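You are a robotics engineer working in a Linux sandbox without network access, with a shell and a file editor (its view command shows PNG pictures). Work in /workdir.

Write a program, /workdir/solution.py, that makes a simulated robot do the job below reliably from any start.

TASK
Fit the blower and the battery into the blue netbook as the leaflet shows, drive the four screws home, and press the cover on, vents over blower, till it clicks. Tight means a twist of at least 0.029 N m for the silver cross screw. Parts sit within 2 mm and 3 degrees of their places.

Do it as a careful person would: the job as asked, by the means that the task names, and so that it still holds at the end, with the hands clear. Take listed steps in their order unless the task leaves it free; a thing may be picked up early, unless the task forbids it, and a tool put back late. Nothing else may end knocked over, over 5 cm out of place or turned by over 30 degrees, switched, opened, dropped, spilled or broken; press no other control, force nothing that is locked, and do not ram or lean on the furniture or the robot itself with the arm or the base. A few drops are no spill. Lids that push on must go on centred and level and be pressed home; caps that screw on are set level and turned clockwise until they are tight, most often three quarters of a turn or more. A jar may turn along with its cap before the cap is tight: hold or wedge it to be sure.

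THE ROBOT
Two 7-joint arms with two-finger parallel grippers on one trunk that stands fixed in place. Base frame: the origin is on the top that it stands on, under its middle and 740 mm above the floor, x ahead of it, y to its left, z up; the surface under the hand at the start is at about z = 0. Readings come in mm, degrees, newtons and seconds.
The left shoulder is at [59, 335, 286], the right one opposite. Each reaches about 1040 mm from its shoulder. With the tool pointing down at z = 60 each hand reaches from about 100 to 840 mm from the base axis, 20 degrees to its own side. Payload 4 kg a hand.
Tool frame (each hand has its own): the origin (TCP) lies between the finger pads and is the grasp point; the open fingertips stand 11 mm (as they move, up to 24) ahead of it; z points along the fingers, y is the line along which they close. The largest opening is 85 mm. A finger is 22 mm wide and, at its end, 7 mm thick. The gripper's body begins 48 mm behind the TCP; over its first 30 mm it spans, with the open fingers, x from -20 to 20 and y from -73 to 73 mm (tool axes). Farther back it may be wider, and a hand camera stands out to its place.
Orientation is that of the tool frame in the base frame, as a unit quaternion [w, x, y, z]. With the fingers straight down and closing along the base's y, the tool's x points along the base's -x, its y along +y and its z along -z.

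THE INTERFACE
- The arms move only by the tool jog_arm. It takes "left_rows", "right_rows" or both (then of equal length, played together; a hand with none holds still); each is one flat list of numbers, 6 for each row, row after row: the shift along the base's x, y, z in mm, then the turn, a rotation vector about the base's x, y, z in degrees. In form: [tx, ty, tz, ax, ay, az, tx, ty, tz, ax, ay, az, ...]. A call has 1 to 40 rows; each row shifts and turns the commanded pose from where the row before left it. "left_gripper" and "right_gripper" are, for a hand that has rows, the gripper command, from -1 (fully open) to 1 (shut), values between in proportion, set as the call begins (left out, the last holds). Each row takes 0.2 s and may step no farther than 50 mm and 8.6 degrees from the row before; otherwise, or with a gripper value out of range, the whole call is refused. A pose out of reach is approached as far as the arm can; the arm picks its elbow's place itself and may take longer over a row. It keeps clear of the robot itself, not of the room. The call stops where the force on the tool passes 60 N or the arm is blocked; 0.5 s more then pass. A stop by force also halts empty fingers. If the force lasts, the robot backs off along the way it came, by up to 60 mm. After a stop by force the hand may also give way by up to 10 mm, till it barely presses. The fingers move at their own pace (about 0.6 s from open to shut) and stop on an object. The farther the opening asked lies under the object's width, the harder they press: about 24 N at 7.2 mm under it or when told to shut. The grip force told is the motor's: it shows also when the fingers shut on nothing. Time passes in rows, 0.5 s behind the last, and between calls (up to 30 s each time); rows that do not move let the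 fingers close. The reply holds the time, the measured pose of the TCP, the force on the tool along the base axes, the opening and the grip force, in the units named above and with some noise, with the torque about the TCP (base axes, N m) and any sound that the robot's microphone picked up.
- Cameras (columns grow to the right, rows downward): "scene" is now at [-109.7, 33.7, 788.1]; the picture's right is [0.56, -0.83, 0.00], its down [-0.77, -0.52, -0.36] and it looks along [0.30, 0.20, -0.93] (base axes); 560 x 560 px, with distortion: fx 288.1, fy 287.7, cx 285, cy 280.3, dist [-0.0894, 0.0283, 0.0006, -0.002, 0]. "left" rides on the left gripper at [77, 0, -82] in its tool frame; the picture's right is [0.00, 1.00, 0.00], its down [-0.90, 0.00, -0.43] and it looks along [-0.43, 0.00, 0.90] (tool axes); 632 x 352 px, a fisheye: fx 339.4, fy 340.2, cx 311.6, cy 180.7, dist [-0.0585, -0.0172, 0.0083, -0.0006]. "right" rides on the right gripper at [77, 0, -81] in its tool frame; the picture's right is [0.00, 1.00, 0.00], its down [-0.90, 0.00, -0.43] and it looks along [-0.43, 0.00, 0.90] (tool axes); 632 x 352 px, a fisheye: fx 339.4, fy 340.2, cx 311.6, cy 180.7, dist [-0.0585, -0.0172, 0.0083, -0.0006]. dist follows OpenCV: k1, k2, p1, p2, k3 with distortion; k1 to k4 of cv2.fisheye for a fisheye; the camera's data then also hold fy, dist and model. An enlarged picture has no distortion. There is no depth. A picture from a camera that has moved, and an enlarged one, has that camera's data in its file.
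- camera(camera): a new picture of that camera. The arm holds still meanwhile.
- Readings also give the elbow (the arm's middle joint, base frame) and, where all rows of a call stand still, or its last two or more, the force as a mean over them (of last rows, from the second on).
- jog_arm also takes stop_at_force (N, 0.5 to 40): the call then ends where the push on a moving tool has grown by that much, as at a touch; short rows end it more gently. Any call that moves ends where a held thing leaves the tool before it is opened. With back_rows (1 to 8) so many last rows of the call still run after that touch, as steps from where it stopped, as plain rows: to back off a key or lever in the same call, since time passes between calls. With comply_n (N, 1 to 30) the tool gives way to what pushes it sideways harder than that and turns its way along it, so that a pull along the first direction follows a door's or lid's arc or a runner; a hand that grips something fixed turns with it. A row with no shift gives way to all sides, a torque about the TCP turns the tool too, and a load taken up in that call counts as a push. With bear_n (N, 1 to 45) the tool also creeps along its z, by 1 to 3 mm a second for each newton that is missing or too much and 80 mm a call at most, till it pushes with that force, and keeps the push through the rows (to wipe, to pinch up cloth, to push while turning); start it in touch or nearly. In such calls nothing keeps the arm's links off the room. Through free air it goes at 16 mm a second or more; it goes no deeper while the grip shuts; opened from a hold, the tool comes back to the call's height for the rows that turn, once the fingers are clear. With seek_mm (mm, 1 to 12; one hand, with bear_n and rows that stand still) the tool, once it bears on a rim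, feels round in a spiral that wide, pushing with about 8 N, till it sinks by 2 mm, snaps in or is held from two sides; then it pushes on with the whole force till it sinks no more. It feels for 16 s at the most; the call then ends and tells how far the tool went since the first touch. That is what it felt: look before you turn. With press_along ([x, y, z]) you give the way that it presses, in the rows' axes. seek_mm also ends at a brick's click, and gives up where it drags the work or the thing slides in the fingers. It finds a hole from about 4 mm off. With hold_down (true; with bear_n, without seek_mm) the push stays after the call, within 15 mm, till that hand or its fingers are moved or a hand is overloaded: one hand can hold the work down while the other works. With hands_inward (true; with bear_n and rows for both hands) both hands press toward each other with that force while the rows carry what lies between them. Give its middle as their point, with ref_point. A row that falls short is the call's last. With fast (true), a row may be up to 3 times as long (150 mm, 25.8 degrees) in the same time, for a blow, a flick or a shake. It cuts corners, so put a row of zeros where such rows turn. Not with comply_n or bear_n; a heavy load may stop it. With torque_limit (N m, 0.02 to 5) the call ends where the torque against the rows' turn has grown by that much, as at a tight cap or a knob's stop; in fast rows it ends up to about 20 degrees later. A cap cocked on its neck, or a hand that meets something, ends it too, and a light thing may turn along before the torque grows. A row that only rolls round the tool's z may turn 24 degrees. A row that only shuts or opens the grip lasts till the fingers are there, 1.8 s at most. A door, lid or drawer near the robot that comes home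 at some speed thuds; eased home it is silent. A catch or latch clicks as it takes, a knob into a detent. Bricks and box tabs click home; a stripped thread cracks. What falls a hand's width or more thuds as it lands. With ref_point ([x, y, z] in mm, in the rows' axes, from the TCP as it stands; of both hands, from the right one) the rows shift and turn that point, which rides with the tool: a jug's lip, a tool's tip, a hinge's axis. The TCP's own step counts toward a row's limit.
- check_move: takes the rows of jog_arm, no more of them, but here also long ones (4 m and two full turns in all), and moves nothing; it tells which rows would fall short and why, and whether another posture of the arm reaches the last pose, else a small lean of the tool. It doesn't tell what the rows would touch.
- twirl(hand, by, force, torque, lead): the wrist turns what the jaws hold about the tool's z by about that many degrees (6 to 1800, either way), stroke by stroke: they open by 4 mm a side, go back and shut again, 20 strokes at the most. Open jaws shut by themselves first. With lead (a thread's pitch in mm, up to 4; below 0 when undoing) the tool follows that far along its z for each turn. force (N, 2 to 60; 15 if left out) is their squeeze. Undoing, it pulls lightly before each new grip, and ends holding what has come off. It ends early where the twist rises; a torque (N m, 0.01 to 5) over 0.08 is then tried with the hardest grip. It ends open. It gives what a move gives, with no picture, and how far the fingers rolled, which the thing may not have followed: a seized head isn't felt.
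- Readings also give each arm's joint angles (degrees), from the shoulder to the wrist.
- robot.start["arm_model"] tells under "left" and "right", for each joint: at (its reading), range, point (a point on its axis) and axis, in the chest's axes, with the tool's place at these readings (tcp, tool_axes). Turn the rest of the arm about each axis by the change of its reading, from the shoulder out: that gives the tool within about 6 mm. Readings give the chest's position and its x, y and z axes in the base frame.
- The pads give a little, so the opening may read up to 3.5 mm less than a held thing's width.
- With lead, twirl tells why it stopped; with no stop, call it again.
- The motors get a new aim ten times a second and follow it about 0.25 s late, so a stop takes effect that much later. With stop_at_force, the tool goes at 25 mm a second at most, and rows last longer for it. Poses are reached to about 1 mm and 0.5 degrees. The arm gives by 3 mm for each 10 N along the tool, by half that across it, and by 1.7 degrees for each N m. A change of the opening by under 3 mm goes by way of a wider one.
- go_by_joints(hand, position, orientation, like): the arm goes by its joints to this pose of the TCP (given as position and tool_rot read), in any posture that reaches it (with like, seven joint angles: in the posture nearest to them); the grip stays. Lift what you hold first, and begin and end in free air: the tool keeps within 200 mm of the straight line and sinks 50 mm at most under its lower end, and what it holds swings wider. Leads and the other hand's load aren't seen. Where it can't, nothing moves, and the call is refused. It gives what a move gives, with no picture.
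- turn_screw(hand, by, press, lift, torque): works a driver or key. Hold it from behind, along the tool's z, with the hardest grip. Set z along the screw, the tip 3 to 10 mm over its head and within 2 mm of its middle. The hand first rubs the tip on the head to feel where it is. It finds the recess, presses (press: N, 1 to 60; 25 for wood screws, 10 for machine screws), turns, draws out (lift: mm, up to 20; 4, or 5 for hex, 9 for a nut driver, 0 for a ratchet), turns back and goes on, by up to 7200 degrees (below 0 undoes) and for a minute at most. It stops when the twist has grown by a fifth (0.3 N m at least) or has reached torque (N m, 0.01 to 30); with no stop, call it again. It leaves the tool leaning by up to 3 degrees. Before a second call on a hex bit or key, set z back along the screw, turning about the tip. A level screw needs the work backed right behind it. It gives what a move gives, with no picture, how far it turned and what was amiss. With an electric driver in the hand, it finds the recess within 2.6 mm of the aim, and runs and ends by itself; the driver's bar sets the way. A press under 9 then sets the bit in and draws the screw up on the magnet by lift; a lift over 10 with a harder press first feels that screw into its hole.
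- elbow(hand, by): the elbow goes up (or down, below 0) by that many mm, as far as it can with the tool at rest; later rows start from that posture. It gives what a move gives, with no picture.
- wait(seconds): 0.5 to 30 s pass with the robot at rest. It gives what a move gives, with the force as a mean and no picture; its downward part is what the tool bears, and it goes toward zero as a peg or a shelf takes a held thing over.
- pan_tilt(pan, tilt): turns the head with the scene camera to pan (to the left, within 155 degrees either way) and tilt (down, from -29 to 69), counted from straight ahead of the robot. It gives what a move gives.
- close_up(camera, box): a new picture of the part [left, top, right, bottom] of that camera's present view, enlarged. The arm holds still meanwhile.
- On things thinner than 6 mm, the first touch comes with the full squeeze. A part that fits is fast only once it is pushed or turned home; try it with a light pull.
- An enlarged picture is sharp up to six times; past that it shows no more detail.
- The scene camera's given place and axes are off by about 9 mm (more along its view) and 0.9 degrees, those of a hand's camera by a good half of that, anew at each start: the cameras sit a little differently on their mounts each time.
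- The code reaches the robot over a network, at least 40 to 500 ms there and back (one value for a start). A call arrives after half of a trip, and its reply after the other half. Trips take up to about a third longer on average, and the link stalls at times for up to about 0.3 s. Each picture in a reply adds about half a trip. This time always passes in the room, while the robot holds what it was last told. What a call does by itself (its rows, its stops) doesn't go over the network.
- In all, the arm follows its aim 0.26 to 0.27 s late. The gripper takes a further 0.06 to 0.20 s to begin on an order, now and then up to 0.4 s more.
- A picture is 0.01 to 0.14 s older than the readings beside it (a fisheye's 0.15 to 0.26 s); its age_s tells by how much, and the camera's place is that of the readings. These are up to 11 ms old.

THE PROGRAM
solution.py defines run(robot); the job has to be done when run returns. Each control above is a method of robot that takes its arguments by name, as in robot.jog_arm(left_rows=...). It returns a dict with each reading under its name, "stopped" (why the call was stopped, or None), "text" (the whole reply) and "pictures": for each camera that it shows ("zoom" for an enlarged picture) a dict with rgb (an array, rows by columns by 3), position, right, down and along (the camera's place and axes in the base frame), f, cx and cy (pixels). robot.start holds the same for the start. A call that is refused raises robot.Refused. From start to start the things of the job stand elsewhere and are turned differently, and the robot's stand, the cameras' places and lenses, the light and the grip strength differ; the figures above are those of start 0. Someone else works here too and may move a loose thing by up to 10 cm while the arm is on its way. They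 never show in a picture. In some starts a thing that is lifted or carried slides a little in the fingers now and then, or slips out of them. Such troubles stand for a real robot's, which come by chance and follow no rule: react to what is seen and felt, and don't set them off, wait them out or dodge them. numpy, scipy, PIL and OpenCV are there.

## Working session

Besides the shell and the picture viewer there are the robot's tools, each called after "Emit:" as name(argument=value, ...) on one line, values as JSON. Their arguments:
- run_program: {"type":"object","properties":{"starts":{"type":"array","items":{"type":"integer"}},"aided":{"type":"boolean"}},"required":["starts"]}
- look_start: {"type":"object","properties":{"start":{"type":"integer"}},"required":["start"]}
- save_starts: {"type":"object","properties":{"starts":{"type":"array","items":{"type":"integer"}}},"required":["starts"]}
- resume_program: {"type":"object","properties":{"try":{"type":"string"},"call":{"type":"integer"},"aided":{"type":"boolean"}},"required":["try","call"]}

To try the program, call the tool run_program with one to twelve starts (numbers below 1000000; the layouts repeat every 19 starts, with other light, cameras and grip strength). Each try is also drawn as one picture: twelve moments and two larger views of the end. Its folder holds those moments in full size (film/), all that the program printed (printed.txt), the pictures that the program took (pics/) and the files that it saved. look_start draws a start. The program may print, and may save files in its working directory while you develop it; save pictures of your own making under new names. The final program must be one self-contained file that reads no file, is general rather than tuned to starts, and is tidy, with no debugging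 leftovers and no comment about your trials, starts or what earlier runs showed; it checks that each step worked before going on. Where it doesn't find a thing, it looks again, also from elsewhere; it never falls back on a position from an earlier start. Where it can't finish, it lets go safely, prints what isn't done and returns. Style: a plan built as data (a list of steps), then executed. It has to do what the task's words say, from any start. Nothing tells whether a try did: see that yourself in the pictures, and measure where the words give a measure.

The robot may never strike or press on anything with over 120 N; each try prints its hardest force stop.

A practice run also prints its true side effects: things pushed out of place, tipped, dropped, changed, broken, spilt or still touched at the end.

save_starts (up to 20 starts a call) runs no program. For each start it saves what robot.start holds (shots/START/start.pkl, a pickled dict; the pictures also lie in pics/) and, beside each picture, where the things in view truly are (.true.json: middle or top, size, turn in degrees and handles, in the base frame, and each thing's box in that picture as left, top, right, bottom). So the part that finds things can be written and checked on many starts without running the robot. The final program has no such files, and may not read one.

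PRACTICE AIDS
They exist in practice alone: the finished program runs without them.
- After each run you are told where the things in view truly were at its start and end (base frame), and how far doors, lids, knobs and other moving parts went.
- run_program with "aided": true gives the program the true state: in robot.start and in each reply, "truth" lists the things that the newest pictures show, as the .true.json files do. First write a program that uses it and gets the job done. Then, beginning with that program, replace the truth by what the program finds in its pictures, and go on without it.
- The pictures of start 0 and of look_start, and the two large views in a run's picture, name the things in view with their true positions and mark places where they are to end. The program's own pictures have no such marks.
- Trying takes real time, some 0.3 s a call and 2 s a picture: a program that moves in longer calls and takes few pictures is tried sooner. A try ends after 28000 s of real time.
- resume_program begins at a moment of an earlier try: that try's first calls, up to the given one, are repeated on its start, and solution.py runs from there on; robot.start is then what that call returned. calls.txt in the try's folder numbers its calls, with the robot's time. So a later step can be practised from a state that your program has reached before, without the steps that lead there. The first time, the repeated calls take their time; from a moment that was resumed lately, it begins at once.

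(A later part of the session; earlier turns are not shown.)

```bash
cd /workdir; grep -n "STEP 1 " -A12 runs/045_start110/trace.txt | cut -c1-220; grep -n -B32 -m1 "TROUBLE" runs/045_start110/trace.txt | cut -c1-260; echo; grep -n -B12 -A6 -m1 "no free way" runs/045_start115/trace.txt | cut -c1-220
```

```text
20:[57 p26 t86] STEP 1 bring the netbook within reach | screws [('ST', 9.0, 450.0, 0.0), ('ST', 22.5, 231.9, 0.0), ('ST', 105.2, 154.2, 0.0), ('ST', 228.6, 139.2, 0.0), ('ST', 146.5, -211.8, 0.0), ('ST', 148.0, -283.5, 0
21-[57 p26 t86]   driving right [174.8, 557.1, 22.0, -89.9, 0.0] -> Driving(None 0)
22-[57 p26 t86]   driving left [174.8, 557.1, 22.0, -89.9, 0.0] -> Driving(Stance([174.8, 557.1, 128.0, -59.9, 0.0] [-63.0, 11.0, 0.0, 135.0, 0.0, 34.0, -57.0] 35) 180)
23-[57 p26 t86]   driving right [217.9, 510.1, 22.0, -89.9, 0.0] -> Driving(None 0)
24-[57 p26 t86]   driving left [217.9, 510.1, 22.0, -89.9, 0.0] -> Driving(Stance([217.9, 510.1, 128.0, -74.9, 0.0] [-49.0, 9.0, 0.0, 138.0, 0.0, 33.0, -56.0] 35) 180)
25-[57 p26 t86]   driving right [218.1, 390.1, 22.0, -89.9, 0.0] -> Driving(Stance([218.1, 382.7, 127.8, -59.8, 4.0] [77.0, 70.0, 0.0, 19.0, -1.0, 87.0, 43.0] 10) 180)
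26-[57 p26 t86]   driving right [175.2, 343.1, 22.0, -89.9, 0.0] -> Driving(Stance([189.9, 343.1, 127.0, -60.1, 8.0] [76.0, 65.0, 0.0, 30.0, -8.0, 87.0, 45.0] -11) 180)
27-[57 p26 t86]   driving left [175.2, 343.1, 22.0, -89.9, 0.0] -> Driving(None 0)
28-[57 p26 t86]   driving right [194.8, 557.1, 22.0, -89.9, 0.0] -> Driving(None 0)
29-[57 p26 t86]   driving left [194.8, 557.1, 22.0, -89.9, 0.0] -> Driving(Stance([194.8, 557.1, 128.0, -59.9, 0.0] [-59.0, 12.0, 0.0, 134.0, 0.0, 34.0, -61.0] 35) 180)
30-[57 p26 t86]   driving right [237.9, 510.2, 22.0, -89.9, 0.0] -> Driving(None 0)
31-[57 p26 t86]   driving left [237.9, 510.2, 22.0, -89.9, 0.0] -> Driving(Stance([237.9, 510.2, 128.0, -74.9, 0.0] [-45.0, 11.0, 0.0, 135.0, 0.0, 34.0, -60.0] 35) 180)
32-[57 p26 t86]   driving right [238.1, 390.2, 22.0, -89.9, 0.0] -> Driving(Stance([238.1, 379.1, 127.4, -44.7, 6.0] [75.0, 67.0, 0.0, 27.0, -2.0, 81.0, 60.0] 11) 180)
407-[692 p118 t1413]   screw_heads -> [Head([231.3, 389.5, 10.3] 0.75 0.44)]
408-[694 p118 t1419]   jog {'bear_n': 6, 'torque_limit': 0.07, 'comply_n': 2} [230.9, 391.4, 19.2, 97.0, 5.8] j3,7 [-46.0, 105.0] open 21.3 [-0.1, -0.5, 1.9] [-0.02, 0.04, 0.01] stopped in row 22 (left hand): the torque grew by the amount
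409-[698 p118 t1425] STEP 11 drive the screw in hole 4 home | screws [('ST', 146.5, -211.8, 0.0), ('ST', 148.0, -283.5, 0.0)] {0: 22.5, 1: 22.5, 2: 22.2, 3: 27.0}
410-[698 p118 t1425]   best_grasp screwdriver -> Grasp(right [0.0, 0.0, 106.0, -150.0, 0.0] [55.0, 44.0, 0.0, 78.0, -0.0, 58.0, -25.0] 30)
411-[698 p118 t1425]   driving right [187.5, 343.4, 22.0, 0.0, 0.0] -> Driving(Stance([194.9, 343.4, 127.8, -60.1, 4.0] [77.0, 64.0, 0.0, 32.0, -4.0, 85.0, 43.0] 4) 180)
412-[698 p118 t1425]   best_grasp screwdriver -> Grasp(left [0.0, 0.0, 106.0, 0.0, 0.0] [32.0, 25.0, 0.0, 116.0, -0.0, 39.0, 148.0] 35)
413-[698 p118 t1425]   driving left [187.5, 343.4, 22.0, 0.0, 0.0] -> Driving(None 0)
414-[703 p119 t1434]   search FOOT [p118] -> Fit([379.6, 130.3, 0.0, 6.0, 0.0] 0.94 1.00)
415-[706 p120 t1445]   measure DRIVER [p119] -> Fit([379.4, 130.6, 64.6, 0.2, 0.4] 0.91 0.58)
416-[706 p120 t1445]   hold screwdriver [-7.4, -0.0, 106.1, 168.5, 176.0] -> None
417-[709 p120 t1454]   feel [379.6, 130.3, 6.0, 0.0, 0.0] 42 -> 12.96
418-[710 p120 t1460]   jog {'bear_n': 5, 'seek_mm': 4, 'press_along': [0, 0, -1]} [382.3, 131.9, 6.0, 0.1, 0.4] j3,7 [-6.0, 159.0] open 21.3 [-0.6, 0.1, 1.1] [-0.01, -0.01, 0.02] stopped in row 5 (left hand): it sank and bears again, or is
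419-[710 p120 t1460]   hold screwdriver [-5.0, -2.1, 106.3, 168.5, 176.0] -> None
420-[713 p120 t1464]   feel [379.6, 130.3, 6.0, 0.0, 0.0] 2.86 -> -0.08
421-[714 p120 t1465]   jog {'left_gripper': 0.28873239436619724} [382.6, 131.6, 112.2, 168.5, 176.2] j3,7 [-6.0, 158.0] open 30.1 [0.5, 0.4, -0.5] [0.01, -0.02, -0.01] 
422-[718 p121 t1471]   search FOOT [p120] -> Fit([382.6, 131.7, 0.0, -7.6, 0.0] 0.86 1.00)
423-[718 p121 t1471]   best_grasp screwdriver -> Grasp(right [0.0, 0.0, 106.0, -90.0, 0.0] [55.0, 45.0, 0.0, 77.0, 0.0, 59.0, 35.0] -9)
424-[724 p122 t1484]   search FOOT [p121] -> Fit([383.2, 131.8, 0.0, 3.0, 0.0] 0.79 1.00)
425-[724 p122 t1484]   best_grasp screwdriver -> Grasp(right [0.0, 0.0, 106.0, -90.0, 0.0] [55.0, 45.0, 0.0, 77.0, 0.0, 59.0, 35.0] -3)
426-[725 p122 t1486]   jog {'right_gripper': 0.17370892018779338} [383.9, 131.1, 181.4, 89.7, 170.0] j3,7 [-2.0, 30.0] open 34.9 [0.2, -0.3, 0.2] [-0.02, -0.01, 0.01] 
427-[728 p123 t1489]   fit_lying FOOT [p121 p122] -> Fit([383.0, 131.8, 0.0, 6.3, 0.0] 0.75 1.00)
428-[728 p123 t1489]   measure FOOT [p122] -> Fit([383.0, 131.8, 0.0, 6.3, 0.0] 0.73 1.00)
429-[730 p123 t1495]   lower_fingers DRIVER_STANDS [383.0, 131.8, 112.0, 90.0, 180.0] -> True
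430-[731 p123 t1496]   jog {'right_gripper': 1.0} [383.1, 131.6, 111.9, 90.1, 179.8] j3,7 [-2.0, 34.0] open 22.4 [0.3, -0.2, 0.4] [-0.05, -0.05, 0.01] 
431-[732 p123 t1498]   jog {'right_gripper': 0.17370892018779338} [383.1, 131.6, 111.8, 90.1, 179.9] j3,7 [-2.0, 34.0] open 34.8 [0.1, 0.0, 0.5] [-0.01, 0.03, -0.02] 
432-[734 p123 t1501]   jog {'right_gripper': 1.0} [383.1, 131.6, 111.8, 79.0, 179.9] j3,7 [-0.0, 24.0] open 21.2 [0.6, 0.6, 0.2] [-0.02, -0.02, -0.01] 
433-[734 p123 t1501]   hold screwdriver [0.1, 0.0, 105.8, 79.0, 179.9] -> None
434-[735 p123 t1502]   take screwdriver -> True
435-[735 p123 t1502]   driving right [187.5, 343.4, 22.0, 0.0, 0.0] -> Driving(Stance([195.1, 343.3, 127.5, -56.1, 4.1] [77.0, 64.0, 0.0, 32.0, -4.0, 85.0, 48.0] 3) 180)
436-[738 p124 t1508]   measure NETBOOK [p123] -> Fit([247.1, 450.2, 0.0, -89.4, 0.0] 0.92 0.49)
437-[739 p124 t1510]    !! REFUSED go_by_joints go_by_joints was refused: it found no way there; nothing moved right from [76.0, 64.0, -3.0, 27.0, -1.0, 90.0, 46.0] to [73.0, 77.0, -3.0, 0.0, -1.0, 104.0, 50.0] [251.0, 367.0, 150.0]
438-[740 p124 t1512]    !! REFUSED go_by_joints go_by_joints was refused: it found no way there; nothing moved right from [74.0, 70.0, -3.0, 13.0, -1.0, 98.0, 48.0] to [73.0, 77.0, -3.0, 0.0, -1.0, 104.0, 50.0] [251.0, 367.0, 150.0]
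439:[741 p124 t1514] TROUBLE Trouble("the right arm can't get to [251. 367. 150.]") at glide < hop < hop < nudge < settle < hold_at < gauge_driver < drive_screw

112-[166 p47 t303]   sits battery -> True
113-[166 p47 t303] STEP 7 stand a screw in hole 1 | screws [('ST', 287.6, -37.0, 0.0), ('ST', 371.2, -118.2, 0.0), ('ST', 292.0, -134.0, 0.0), ('ST', -64.8, 203.2, 0.0)] {}
114-[166 p47 t303]   best_grasp screw 5 -> Grasp(right [5.1, 0.0, 32.2, 0.0, 10.0] [95.0, 54.0, -25.0, 81.0, 35.0, 57.0, 47.0] 16)
115-[170 p48 t316]   screws_in p47 [-64.8, 203.2, 0.0] 16 -> []
116-[173 p49 t319]   screws_in p48 [-64.8, 203.2, 0.0] 16 -> []
117-[176 p50 t324]   screws_in p49 [-64.8, 203.2, 0.0] 16 -> []
118-[176 p50 t324] TROUBLE Trouble('a screw is not where it was') at locate_screw < sight < pick < set_screw
119-[176 p50 t324] STEP 8 raise the hand clear and empty it | screws [('ST', 287.6, -37.0, 0.0), ('ST', 371.2, -118.2, 0.0), ('ST', 292.0, -134.0, 0.0)] {}
120-[177 p50 t326]   jog {'right_gripper': -0.6455399061032863} [-13.4, 150.0, 76.9, 134.7, 160.1] j3,7 [-0.0, 80.0] open 70.7 [-0.6, 0.4, 0.4] [0.0, 0.02, 0.02] 
121-[178 p50 t328] STEP 9 look for a missing screw | screws [('ST', 287.6, -37.0, 0.0), ('ST', 371.2, -118.2, 0.0), ('ST', 292.0, -134.0, 0.0)] {}
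122-[181 p51 t332]   screws_in p50 [-64.8, 203.2, 0.0] 42 -> []
123-[188 p55 t345]   specks -> []
124:[188 p55 t345] TROUBLE Trouble('the right arm has no free way') at travel < face < face < comb < follow_leads
125-[188 p55 t345] STEP 10 raise the hand clear and empty it | screws [('ST', 287.6, -37.0, 0.0), ('ST', 371.2, -118.2, 0.0), ('ST', 292.0, -134.0, 0.0)] {}
126-[188 p55 t345] STEP 11 look for a missing screw | screws [('ST', 287.6, -37.0, 0.0), ('ST', 371.2, -118.2, 0.0), ('ST', 292.0, -134.0, 0.0)] {}
127-[188 p55 t345] TROUBLE Trouble('the right arm has no free way') at travel < face < face < comb < follow_leads
128-[188 p55 t345] STEP 12 raise the hand clear and empty it | screws [('ST', 287.6, -37.0, 0.0), ('ST', 371.2, -118.2, 0.0), ('ST', 292.0, -134.0, 0.0)] {}
129-[188 p55 t345] STEP 13 look for a missing screw | screws [('ST', 287.6, -37.0, 0.0), ('ST', 371.2, -118.2, 0.0), ('ST', 292.0, -134.0, 0.0)] {}
130-[192 p56 t384]   screws_in p55 [-64.8, 268.2, 0.0] 42 -> []
```

View /tmp/b.png

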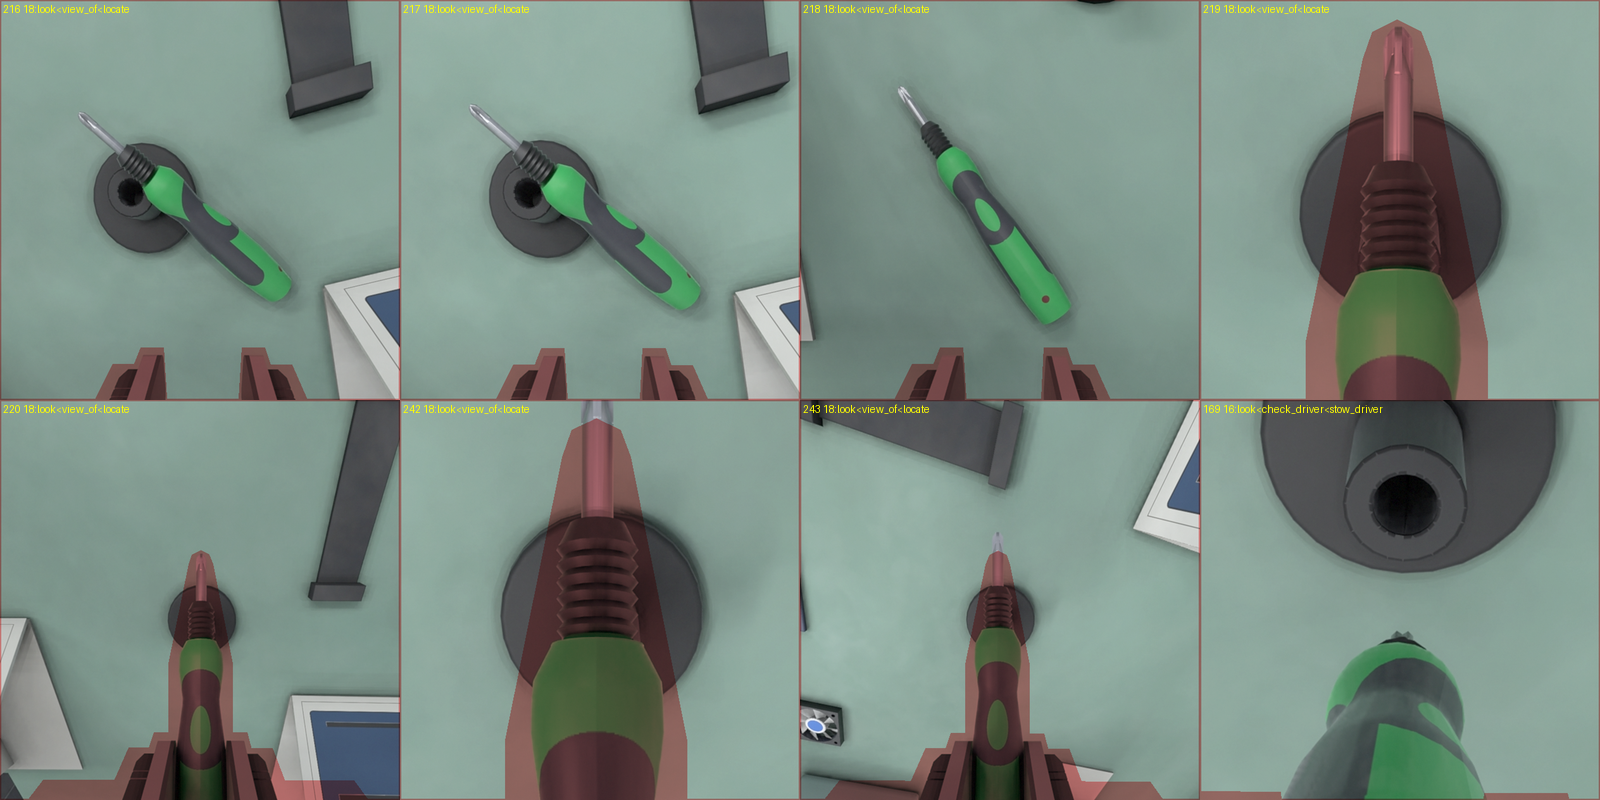

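View /tmp/a.png

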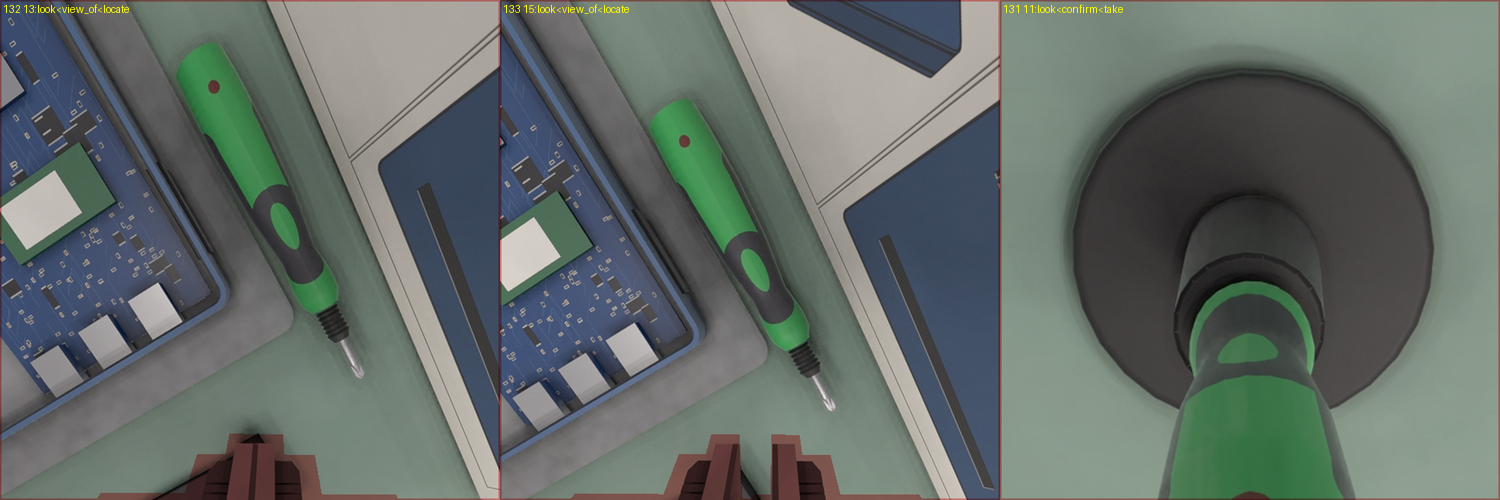

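```bash
cd /workdir; sed -n '630,661p' runs/045_start101/trace.txt | cut -c1-220; echo; awk '/STEP 3 /{p=1} /drive the screw/{p=0} p' runs/045_start109/trace.txt | cut -c1-200 | sed -n 20,130p
```

```text
[1115 p215 t2303] STEP 18 pick up the fallen screwdriver | screws [('ST', 137.5, -320.5, 0.0)] {0: 22.2, 1: 22.0, 2: 27.0, 3: 27.0}
[1115 p215 t2303]   best_grasp screwdriver -> Grasp(right [26.3, 0.0, 27.8, 0.0, 25.0] [34.0, 51.0, 0.0, 91.0, -16.0, 61.0, 156.0] 12)
[1118 p216 t2308]   fallen_driver -> Fit([355.3, -10.2, 22.6, 34.1, 12.4] 0.78 1.00)
[1121 p217 t2312]   fallen_driver -> Fit([353.7, -11.1, 10.8, 35.2, 9.4] 0.73 1.00)
[1121 p217 t2312]   best_grasp screwdriver -> None
[1121 p217 t2312]   best_grasp screwdriver -> Grasp(right [16.0, 0.0, 25.4, -0.0, 0.0] [30.0, 48.0, -25.0, 94.0, 21.0, 52.0, 151.0] 24)
[1121 p217 t2312]   free_place screwdriver -> [460.0, -80.0, 0.0, 35.2, 0.0]
[1121 p217 t2312]   best_grasp screwdriver -> Grasp(right [16.0, 0.0, 25.4, -0.0, 0.0] [30.0, 48.0, -25.0, 94.0, 21.0, 52.0, 151.0] 24)
[1124 p218 t2317]   fallen_driver -> Fit([354.2, -11.1, 13.4, 35.3, 11.0] 0.72 1.00)
[1124 p218 t2317]   best_grasp screwdriver -> Grasp(right [16.0, -0.0, 25.4, -0.0, 0.0] [30.0, 49.0, -25.0, 92.0, 20.0, 54.0, 153.0] 24)
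[1125 p218 t2320]   jog {'right_gripper': 0.17370892018779338} [415.4, -24.9, 97.7, 165.1, 169.9] j3,7 [2.0, 137.0] open 35.8 [1.2, -0.2, -0.3] [0.02, 0.01, 0.03] 
[1128 p218 t2334]   lower_fingers DRIVER_LIES [371.0, 0.8, 35.3, -144.7, 169.0] -> True
[1129 p218 t2336]   jog {'right_gripper': 1.0} [370.9, 0.9, 27.0, -144.8, 168.9] j3,7 [-23.0, 154.0] open 21.9 [0.1, 0.4, -0.3] [0.01, -0.02, 0.02] 
[1129 p218 t2336]   hold screwdriver [16.0, 0.0, 25.4, 180.0, 180.0] -> None
[1130 p218 t2337]   take screwdriver -> True
[1135 p218 t2347]   feel [460.0, -80.0, 0.0, 35.2, 0.0] 8 -> -1.26
[1135 p218 t2349]    TRUE green cross screwdriver [454.0, -89.0, 11.0] 126.0 90 
[1136 p218 t2349]   jog {'right_gripper': 0.27464788732394374} [472.4, -70.7, 24.1, -145.0, 180.0] j3,7 [-27.0, 157.0] open 30.4 [-0.2, 0.1, -0.3] [-0.02, -0.01, 0.02] 
[1137 p218 t2350]   best_grasp screwdriver -> Grasp(right [26.3, 0.0, 27.8, 0.0, 25.0] [13.0, 70.0, -50.0, 63.0, 41.0, 90.0, 157.0] 14)
[1140 p219 t2355]   fallen_driver -> Fit([453.8, -89.3, 0.0, 35.7, 0.0] 0.75 1.00)
[1140 p219 t2355]   best_grasp screwdriver -> Grasp(right [26.3, 0.0, 27.8, 0.0, 25.0] [12.0, 69.0, -50.0, 66.0, 41.0, 89.0, 156.0] 15)
[1141 p219 t2358]   jog {'right_gripper': 0.17370892018779338} [521.4, -78.7, 87.2, -179.9, 170.0] j3,7 [-3.0, 155.0] open 35.4 [0.1, -0.3, 0.6] [0.01, 0.01, -0.03] 
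[1145 p219 t2372]   lower_fingers DRIVER_LIES [475.2, -73.9, 27.8, -144.3, 155.0] -> True
[1146 p219 t2373]   jog {'right_gripper': 1.0} [475.8, -73.2, 26.6, -144.4, 155.2] j3,7 [-48.0, 157.0] open 21.1 [1.3, 1.2, 2.6] [0.04, -0.01, 0.0] 
[1146 p219 t2373]   hold screwdriver [74.6, 0.0, 53.7, 180.0, 115.0] -> None
[1146 p219 t2375]    TRUE green cross screwdriver [454.0, -88.0, 69.0] 126.0 90 
[1147 p219 t2375]   take screwdriver -> True
[1147 p219 t2377]    TRUE green cross screwdriver [459.0, -84.0, 190.0] 126.0 90 
[1148 p219 t2379]    TRUE green cross screwdriver [382.0, -30.0, 175.0] 115.0 72 
[1149 p219 t2382]    TRUE green cross screwdriver [324.0, -37.0, 178.0] 90.0 55 
[1150 p219 t2384]    TRUE green cross screwdriver [324.0, -37.0, 153.0] 90.0 55 
[1153 p220 t2385]   search FOOT [p219] -> None

[108 p33 t210]   jog {'right_gripper': -0.431924882629108} [235.4, 200.6, 31.9, -89.7, 179.2] j3,7 [4.0, -158.0] open 60.2 [1.5, 0.2, 0.7] [0.01, 0.0, 0.03] 
[112 p34 t215]   search BATTERY [p33] -> Fit([234.2, 200.7, 8.2, -89.6, 0.0] 0.78 0.95)
[112 p34 t215]   measure NETBOOK [p33] -> Fit([284.3, 200.7, 0.0, -89.9, 0.0] 0.97 0.61)
[112 p34 t215]   sits battery -> True
[112 p34 t215] STEP 4 stand a screw in hole 1 | screws [('ST', 127.3, 103.8, 0.0), ('ST', 139.3, -73.1, 0.0), ('ST', 469.2, -117.8, 0.0), ('ST', 117.4, -125.1, 0.0)] {}
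[112 p34 t215]   best_grasp screw 1 -> Grasp(right [0.0, 0.0, 30.6, 180.0, 0.0] [81.0, 40.0, 0.0, 108.0, 0.0, 32.0, -81.0] 31)
[117 p35 t224]   screws_in p34 [127.3, 103.8, 0.0] 16 -> [[SCREW_STANDS [126.1, 103.5, 0.0, 0.0, 0.0]]]
[117 p35 t224]   best_grasp screw 1 -> Grasp(right [0.0, 0.0, 30.6, 105.0, 0.0] [81.0, 40.0, 0.0, 108.0, 0.0, 32.0, -156.0] 31)
[118 p35 t226]   jog {'right_gripper': 0.647887323943662} [97.3, 121.5, 75.8, -30.0, 154.9] j3,7 [2.0, -140.0] open 15.5 [0.7, 0.1, 0.1] [-0.02, 0.02, 0.03] 
[122 p36 t231]   screw_heads -> [Head([125.8, 103.7, 0.0] 0.75 0.31)]
[124 p36 t234]   lower_fingers SCREW_STANDS [126.1, 103.5, 30.6, -75.0, 180.0] -> True
[125 p36 t235]   jog {'right_gripper': 1.0} [126.1, 103.9, 30.6, -74.9, 180.0] j3,7 [2.0, -153.0] open 7.0 [-0.6, 0.4, 0.2] [0.0, 0.01, -0.01] 
[125 p36 t237]    TRUE silver cross screw [126.0, 103.0, 10.0] 89.0 0 
[126 p36 t237]   hold screw 1 [0.4, 0.0, 30.6, -74.9, 180.0] -> None
[127 p36 t238]   take screw 1 -> True
[129 p36 t241] TROUBLE Trouble('the held thing slipped out of the fingers') at command < _cmded < hop < travel < approach < carry < set_screw
[129 p36 t241] STEP 5 raise the hand clear and empty it | screws [('ST', 126.1, 103.5, 0.0), ('ST', 139.3, -73.1, 0.0), ('ST', 469.2, -117.8, 0.0), ('ST', 117.4, -125.1, 0.0)] {}
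[129 p36 t243]    TRUE silver cross screw [149.0, 254.0, 3.0] 48.0 75 
[130 p36 t243]    !! jog_arm heard: thud
[130 p36 t243]   jog {'right_gripper': 0.784037558685446} [172.1, 223.3, 85.7, -74.4, 179.9] j3,7 [3.0, -151.0] open 10.1 [0.1, 0.3, 0.6] [-0.03, 0.01, -0.03] 
[131 p36 t244] STEP 6 look for a missing screw | screws [('ST', 139.3, -73.1, 0.0), ('ST', 469.2, -117.8, 0.0), ('ST', 117.4, -125.1, 0.0)] {}
[135 p37 t249]   screws_in p36 [172.5, 223.1, 2.0] 42 -> [[SCREW_LIES [149.1, 253.8, 0.0, -57.4, 0.0]] [SCREW_LIES [211.2, 212.8, 17.2, -84.1, 0.0]]]
[135 p37 t249] STEP 7 stand stray screws on the table | screws [('ST', 139.3, -73.1, 0.0), ('ST', 469.2, -117.8, 0.0), ('ST', 117.4, -125.1, 0.0), ('LI', 149.1, 253.8, 0.0), ('LI', 211.2, 212.8, 17.2)
[138 p38 t253]   screws_in p37 [211.2, 212.8, 17.2] 16 -> [[SCREW_LIES [211.4, 214.9, 17.2, 87.3, 0.0]]]
[138 p38 t253]   best_grasp screw 6 -> Grasp(right [3.0, 0.0, 24.9, 180.0, 0.0] [75.0, 51.0, 0.0, 79.0, -0.0, 50.0, 13.0] 26)
[138 p38 t253]   best_grasp screw 6 -> Grasp(right [0.0, 0.0, 30.6, 60.0, 0.0] [80.0, 42.0, 0.0, 104.0, 0.0, 34.0, -113.0] 29)
[138 p38 t253]   best_grasp screw 6 -> Grasp(right [4.9, 1.3, 32.2, 15.0, 10.0] [71.0, 71.0, 0.0, 34.0, -6.0, 66.0, -147.0] 25)
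[138 p38 t253]   best_grasp screw 6 -> Grasp(right [-4.4, -2.5, 32.2, 30.0, 10.0] [90.0, 42.0, 0.0, 105.0, 7.0, 42.0, -158.0] 24)
[138 p38 t253]   best_grasp screw 6 -> Grasp(right [0.0, 0.0, 30.6, 45.0, 0.0] [78.0, 36.0, 0.0, 119.0, 0.0, 25.0, -125.0] 28)
[138 p38 t253]   best_grasp screw 6 -> None
[138 p38 t253]   best_grasp screw 6 -> None
[138 p38 t253]   best_grasp screw 6 -> None
[138 p38 t253]   best_grasp screw 6 -> None
[138 p38 t253]   best_grasp screw 6 -> None
[141 p39 t258]   screws_in p38 [211.4, 214.9, 17.2] 16 -> []
[144 p40 t263]   screws_in p39 [211.4, 214.9, 17.2] 16 -> []
[147 p41 t267]   screws_in p40 [211.4, 214.9, 17.2] 16 -> [[SCREW_LIES [211.0, 215.0, 17.2, 87.6, 0.0]]]
[147 p41 t267]   best_grasp screw 6 -> None
[147 p41 t267]   best_grasp screw 6 -> Grasp(right [3.0, -0.0, 24.9, 180.0, 0.0] [75.0, 51.0, 0.0, 79.0, -0.0, 50.0, 13.0] 26)
[147 p41 t267]   free_place screw 6 -> [140.0, 120.0, 0.0, 42.6, 0.0]
[147 p41 t267]   best_grasp screw 6 -> Grasp(right [3.0, -0.0, 24.9, 180.0, 0.0] [75.0, 51.0, 0.0, 79.0, -0.0, 50.0, 13.0] 26)
[150 p42 t271]   screws_in p41 [211.0, 215.0, 17.2] 16 -> [[SCREW_LIES [211.4, 215.1, 17.2, 87.3, 0.0]]]
[150 p42 t271]   best_grasp screw 6 -> Grasp(right [3.0, -0.0, 24.9, 180.0, 0.0] [75.0, 51.0, 0.0, 79.0, -0.0, 51.0, 13.0] 26)
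[151 p42 t274]   jog {'right_gripper': 0.647887323943662} [177.0, 206.6, 84.6, 14.9, 155.0] j3,7 [1.0, -102.0] open 14.7 [0.2, -0.1, -0.3] [-0.01, 0.0, 0.02] 
[156 p42 t287]   lower_fingers SCREW_LIES [211.6, 218.1, 42.1, 87.3, 180.0] -> True
[157 p42 t288]   jog {'right_gripper': 1.0} [212.0, 218.1, 43.6, 87.2, 179.8] j3,7 [-2.0, 12.0] open 0.0 [0.1, -0.2, 0.1] [0.0, 0.01, 0.0] 
[158 p42 t290]   jog {'right_gripper': 0.647887323943662} [212.1, 218.1, 43.6, 87.2, 179.8] j3,7 [-2.0, 12.0] open 14.9 [-0.5, 0.3, 0.1] [0.01, 0.0, 0.03] 
[159 p42 t291]   take screw 6 -> False
[159 p42 t291]   best_grasp screw 6 -> Grasp(right [-5.5, 0.0, 24.9, 180.0, 0.0] [74.0, 50.0, 0.0, 81.0, -0.0, 49.0, 13.0] 25)
[162 p43 t294]   screws_in p42 [211.4, 215.1, 17.2] 16 -> [[SCREW_LIES [211.8, 215.3, 17.2, 87.1, 0.0]]]
[162 p43 t294]   best_grasp screw 6 -> Grasp(right [-5.5, 0.0, 24.9, 180.0, 0.0] [74.0, 50.0, 0.0, 81.0, -0.0, 49.0, 13.0] 25)
[163 p43 t296]   jog {'right_gripper': 0.647887323943662} [210.4, 153.6, 97.1, 90.1, 169.9] j3,7 [-2.0, 23.0] open 14.9 [0.5, -0.1, -0.4] [0.01, -0.01, 0.01] 
[166 p43 t303]   lower_fingers SCREW_LIES [211.5, 209.8, 42.1, 87.1, 180.0] -> True
[167 p43 t304]   jog {'right_gripper': 1.0} [211.9, 209.9, 43.5, 87.2, 179.9] j3,7 [-1.0, 12.0] open 0.2 [-0.2, 0.9, 0.1] [0.04, -0.04, 0.02] 
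[168 p43 t305]   jog {'right_gripper': 0.647887323943662} [212.0, 209.9, 43.6, 87.2, 179.9] j3,7 [-1.0, 12.0] open 14.7 [-0.1, 0.1, 1.2] [0.01, -0.01, 0.0] 
[169 p43 t306]   take screw 6 -> False
[169 p43 t306]   best_grasp screw 6 -> Grasp(right [1.5, 0.0, 24.9, 155.0, 0.0] [74.0, 51.0, 0.0, 79.0, -0.0, 50.0, -12.0] 24)
[172 p44 t310]   screws_in p43 [211.8, 215.3, 17.2] 16 -> [[SCREW_LIES [212.0, 215.4, 17.2, 87.1, 0.0]]]
[172 p44 t310]   best_grasp screw 6 -> Grasp(right [1.5, -0.0, 24.9, -155.0, 0.0] [74.0, 51.0, 0.0, 79.0, -0.0, 50.0, 38.0] 24)
[173 p44 t312]   jog {'right_gripper': 0.647887323943662} [211.3, 154.3, 97.4, 90.0, 169.9] j3,7 [-2.0, 23.0] open 14.7 [0.2, 0.3, 0.1] [0.02, 0.0, 0.02] 
[176 p44 t319]   lower_fingers SCREW_LIES [212.1, 216.9, 42.1, 112.1, 180.0] -> True
[177 p44 t320]   jog {'right_gripper': 1.0} [212.3, 217.0, 43.7, 112.0, 179.8] j3,7 [-0.0, 38.0] open 0.0 [-0.8, -0.8, -0.3] [-0.01, -0.03, -0.01] 
[178 p44 t321]   jog {'right_gripper': 0.647887323943662} [212.2, 217.0, 43.8, 112.0, 179.8] j3,7 [-0.0, 38.0] open 15.0 [-0.2, -0.1, -0.1] [-0.01, 0.0, -0.03] 
[179 p44 t322]   take screw 6 -> False
[179 p44 t322]   best_grasp screw 6 -> Grasp(right [1.5, -0.0, 24.9, 155.0, 0.0] [74.0, 51.0, 0.0, 79.0, -0.0, 50.0, -12.0] 24)
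[182 p45 t326]   screws_in p44 [212.0, 215.4, 17.2] 16 -> []
[185 p46 t329]   screws_in p45 [212.0, 215.4, 17.2] 16 -> [[SCREW_LIES [211.9, 217.5, 17.2, 86.6, 0.0]]]
[185 p46 t329]   best_grasp screw 6 -> Grasp(right [11.5, 0.0, 24.9, 180.0, 0.0] [75.0, 52.0, 0.0, 76.0, -0.0, 52.0, 12.0] 23)
[186 p46 t331]   jog {'right_gripper': 0.647887323943662} [216.1, 198.5, 91.0, 104.9, 170.2] j3,7 [-1.0, 40.0] open 15.0 [-0.3, -0.2, 1.0] [0.01, -0.01, -0.01] 
[189 p46 t338]   lower_fingers SCREW_LIES [212.6, 229.0, 42.1, 86.6, 180.0] -> True
[190 p46 t340]   jog {'right_gripper': 1.0} [212.7, 228.9, 43.7, 86.7, 179.8] j3,7 [-1.0, 12.0] open 0.1 [0.1, 0.0, -0.1] [-0.02, -0.01, 0.02] 
[191 p46 t341]   jog {'right_gripper': 0.647887323943662} [212.7, 228.9, 43.8, 86.7, 179.7] j3,7 [-1.0, 12.0] open 14.9 [-1.3, -1.0, -0.1] [0.0, 0.02, -0.02] 
[192 p46 t342]   take screw 6 -> False
[192 p46 t342]   best_grasp screw 6 -> Grasp(right [1.5, -0.0, 24.9, 155.0, 0.0] [75.0, 51.0, 0.0, 78.0, -0.0, 51.0, -13.0] 24)
[195 p47 t346]   screws_in p46 [211.9, 217.5, 17.2] 16 -> [[SCREW_LIES [212.2, 215.2, 17.2, 87.1, 0.0]]]
[195 p47 t346]   best_grasp screw 6 -> Grasp(right [1.5, -0.0, 24.9, 155.0, 0.0] [74.0, 51.0, 0.0, 79.0, -0.0, 50.0, -12.0] 24)
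[196 p47 t348]   jog {'right_gripper': 0.647887323943662} [212.0, 156.4, 97.7, 90.0, 169.9] j3,7 [-1.0, 23.0] open 14.9 [0.2, -0.6, -0.2] [0.0, -0.02, -0.01] 
[199 p47 t356]   lower_fingers SCREW_LIES [212.3, 216.7, 42.1, 62.1, 180.0] -> True
[200 p47 t357]   jog {'right_gripper': 1.0} [212.5, 216.8, 43.7, 62.2, 179.9] j3,7 [0.0, -12.0] open 0.0 [0.2, -0.5, 0.2] [-0.01, 0.0, -0.01] 
[201 p47 t358]   jog {'right_gripper': 0.647887323943662} [212.5, 216.8, 43.8, 62.2, 179.9] j3,7 [0.0, -12.0] open 14.8 [-0.9, -0.5, 0.5] [-0.02, 0.02, 0.02] 
[202 p47 t359]   take screw 6 -> False
[202 p47 t359] TROUBLE Trouble('the screw 6 could not be gripped') at pick < move_aside < pick < stand_stray
[202 p47 t359] STEP 8 raise the hand clear and empty it | screws [('ST', 139.3, -73.1, 0.0), ('ST', 469.2, -117.8, 0.0), ('ST', 117.4, -125.1, 0.0), ('LI', 149.1, 253.8, 0.0), ('LI', 212.2, 215.2, 17.
[203 p47 t360]   jog {'right_gripper': 0.44131455399061037} [212.8, 217.0, 69.4, 62.2, 179.8] j3,7 [0.0, -12.0] open 24.2 [-0.8, 0.4, -0.7] [0.0, 0.02, 0.04] 
[204 p47 t361] STEP 9 stand stray screws on the table | screws [('ST', 139.3, -73.1, 0.0), ('ST', 469.2, -117.8, 0.0), ('ST', 117.4, -125.1, 0.0), ('LI', 149.1, 253.8, 0.0), ('LI', 212.2, 215.2, 17.2)
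[207 p48 t365]   screws_in p47 [212.2, 215.2, 17.2] 16 -> []
[210 p49 t368]   screws_in p48 [212.2, 215.2, 17.2] 16 -> []
[213 p50 t373]   screws_in p49 [212.2, 215.2, 17.2] 16 -> []
[213 p50 t373] TROUBLE Trouble('a screw is not where it was') at locate_screw < stand_stray
[213 p50 t373] STEP 10 raise the hand clear and empty it | screws [('ST', 139.3, -73.1, 0.0), ('ST', 469.2, -117.8, 0.0), ('ST', 117.4, -125.1, 0.0), ('LI', 149.1, 253.8, 0.0)] {}
[214 p50 t376]   jog {'right_gripper': 0.22065727699530513} [192.7, 144.5, 85.3, 75.0, 159.8] j3,7 [-1.0, 1.0] open 32.8 [-0.4, 0.9, 0.0] [-0.02, -0.02, -0.02] 
[215 p50 t377] STEP 11 stand stray screws on the table | screws [('ST', 139.3, -73.1, 0.0), ('ST', 469.2, -117.8, 0.0), ('ST', 117.4, -125.1, 0.0), ('LI', 149.1, 253.8, 0.0)] {}
[219 p51 t384]   screws_in p50 [149.1, 253.8, 0.0] 16 -> [[SCREW_LIES [149.2, 254.2, 0.0, -53.6, 0.0]]]
[219 p51 t384]   best_grasp screw 5 -> Grasp(right [4.8, 0.0, 27.3, 180.0, 25.0] [70.0, 49.0, 0.0, 95.0, -45.0, 30.0, -85.0] 7)
[219 p51 t384]   best_grasp screw 5 -> Grasp(right [0.0, 0.0, 30.6, -150.0, 0.0] [80.0, 42.0, 0.0, 104.0, 0.0, 34.0, -104.0] 31)
[219 p51 t384]   best_grasp screw 5 -> Grasp(right [0.0, 0.0, 30.6, -90.0, 0.0] [90.0, 40.0, 0.0, 109.0, -0.0, 31.0, -54.0] 29)
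[219 p51 t384]   best_grasp screw 5 -> Grasp(right [-4.4, 2.5, 32.2, 150.0, 10.0] [71.0, 71.0, 0.0, 35.0, -5.0, 65.0, -153.0] 28)
[219 p51 t384]   best_grasp screw 5 -> Grasp(right [0.0, 0.0, 30.6, -165.0, 0.0] [78.0, 36.0, 0.0, 119.0, 0.0, 25.0, -116.0] 31)
[219 p51 t384]   best_grasp screw 5 -> None
[219 p51 t384]   best_grasp screw 5 -> None
[219 p51 t384]   best_grasp screw 5 -> None
[219 p51 t384]   best_grasp screw 5 -> None
[219 p51 t384]   best_grasp screw 5 -> None
[222 p52 t387]   screws_in p51 [149.2, 254.2, 0.0] 16 -> [[SCREW_LIES [149.2, 254.2, 0.0, -53.0, 0.0]]]
[222 p52 t387]   best_grasp screw 5 -> None
[222 p52 t387]   best_grasp screw 5 -> Grasp(right [4.8, 0.0, 27.3, 180.0, 25.0] [70.0, 49.0, 0.0, 94.0, -45.0, 30.0, -85.0] 8)
[222 p52 t387]   free_place screw 5 -> [140.0, 120.0, 0.0, -53.0, 0.0]
[222 p52 t387]   best_grasp screw 5 -> Grasp(right [4.8, 0.0, 27.3, 180.0, 25.0] [70.0, 49.0, 0.0, 94.0, -45.0, 30.0, -85.0] 8)
[225 p53 t392]   screws_in p52 [149.2, 254.2, 0.0] 16 -> [[SCREW_LIES [149.1, 254.2, 0.0, -53.5, 0.0]]]
[225 p53 t392]   best_grasp screw 5 -> Grasp(right [4.8, 0.0, 27.3, 180.0, 25.0] [70.0, 49.0, 0.0, 94.0, -45.0, 30.0, -85.0] 8)
[226 p53 t394]   jog {'right_gripper': 0.647887323943662} [131.6, 224.6, 67.5, 60.2, 155.2] j3,7 [1.0, -70.0] open 14.8 [-0.9, -0.2, 0.5] [-0.01, 0.0, 0.02] 
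```

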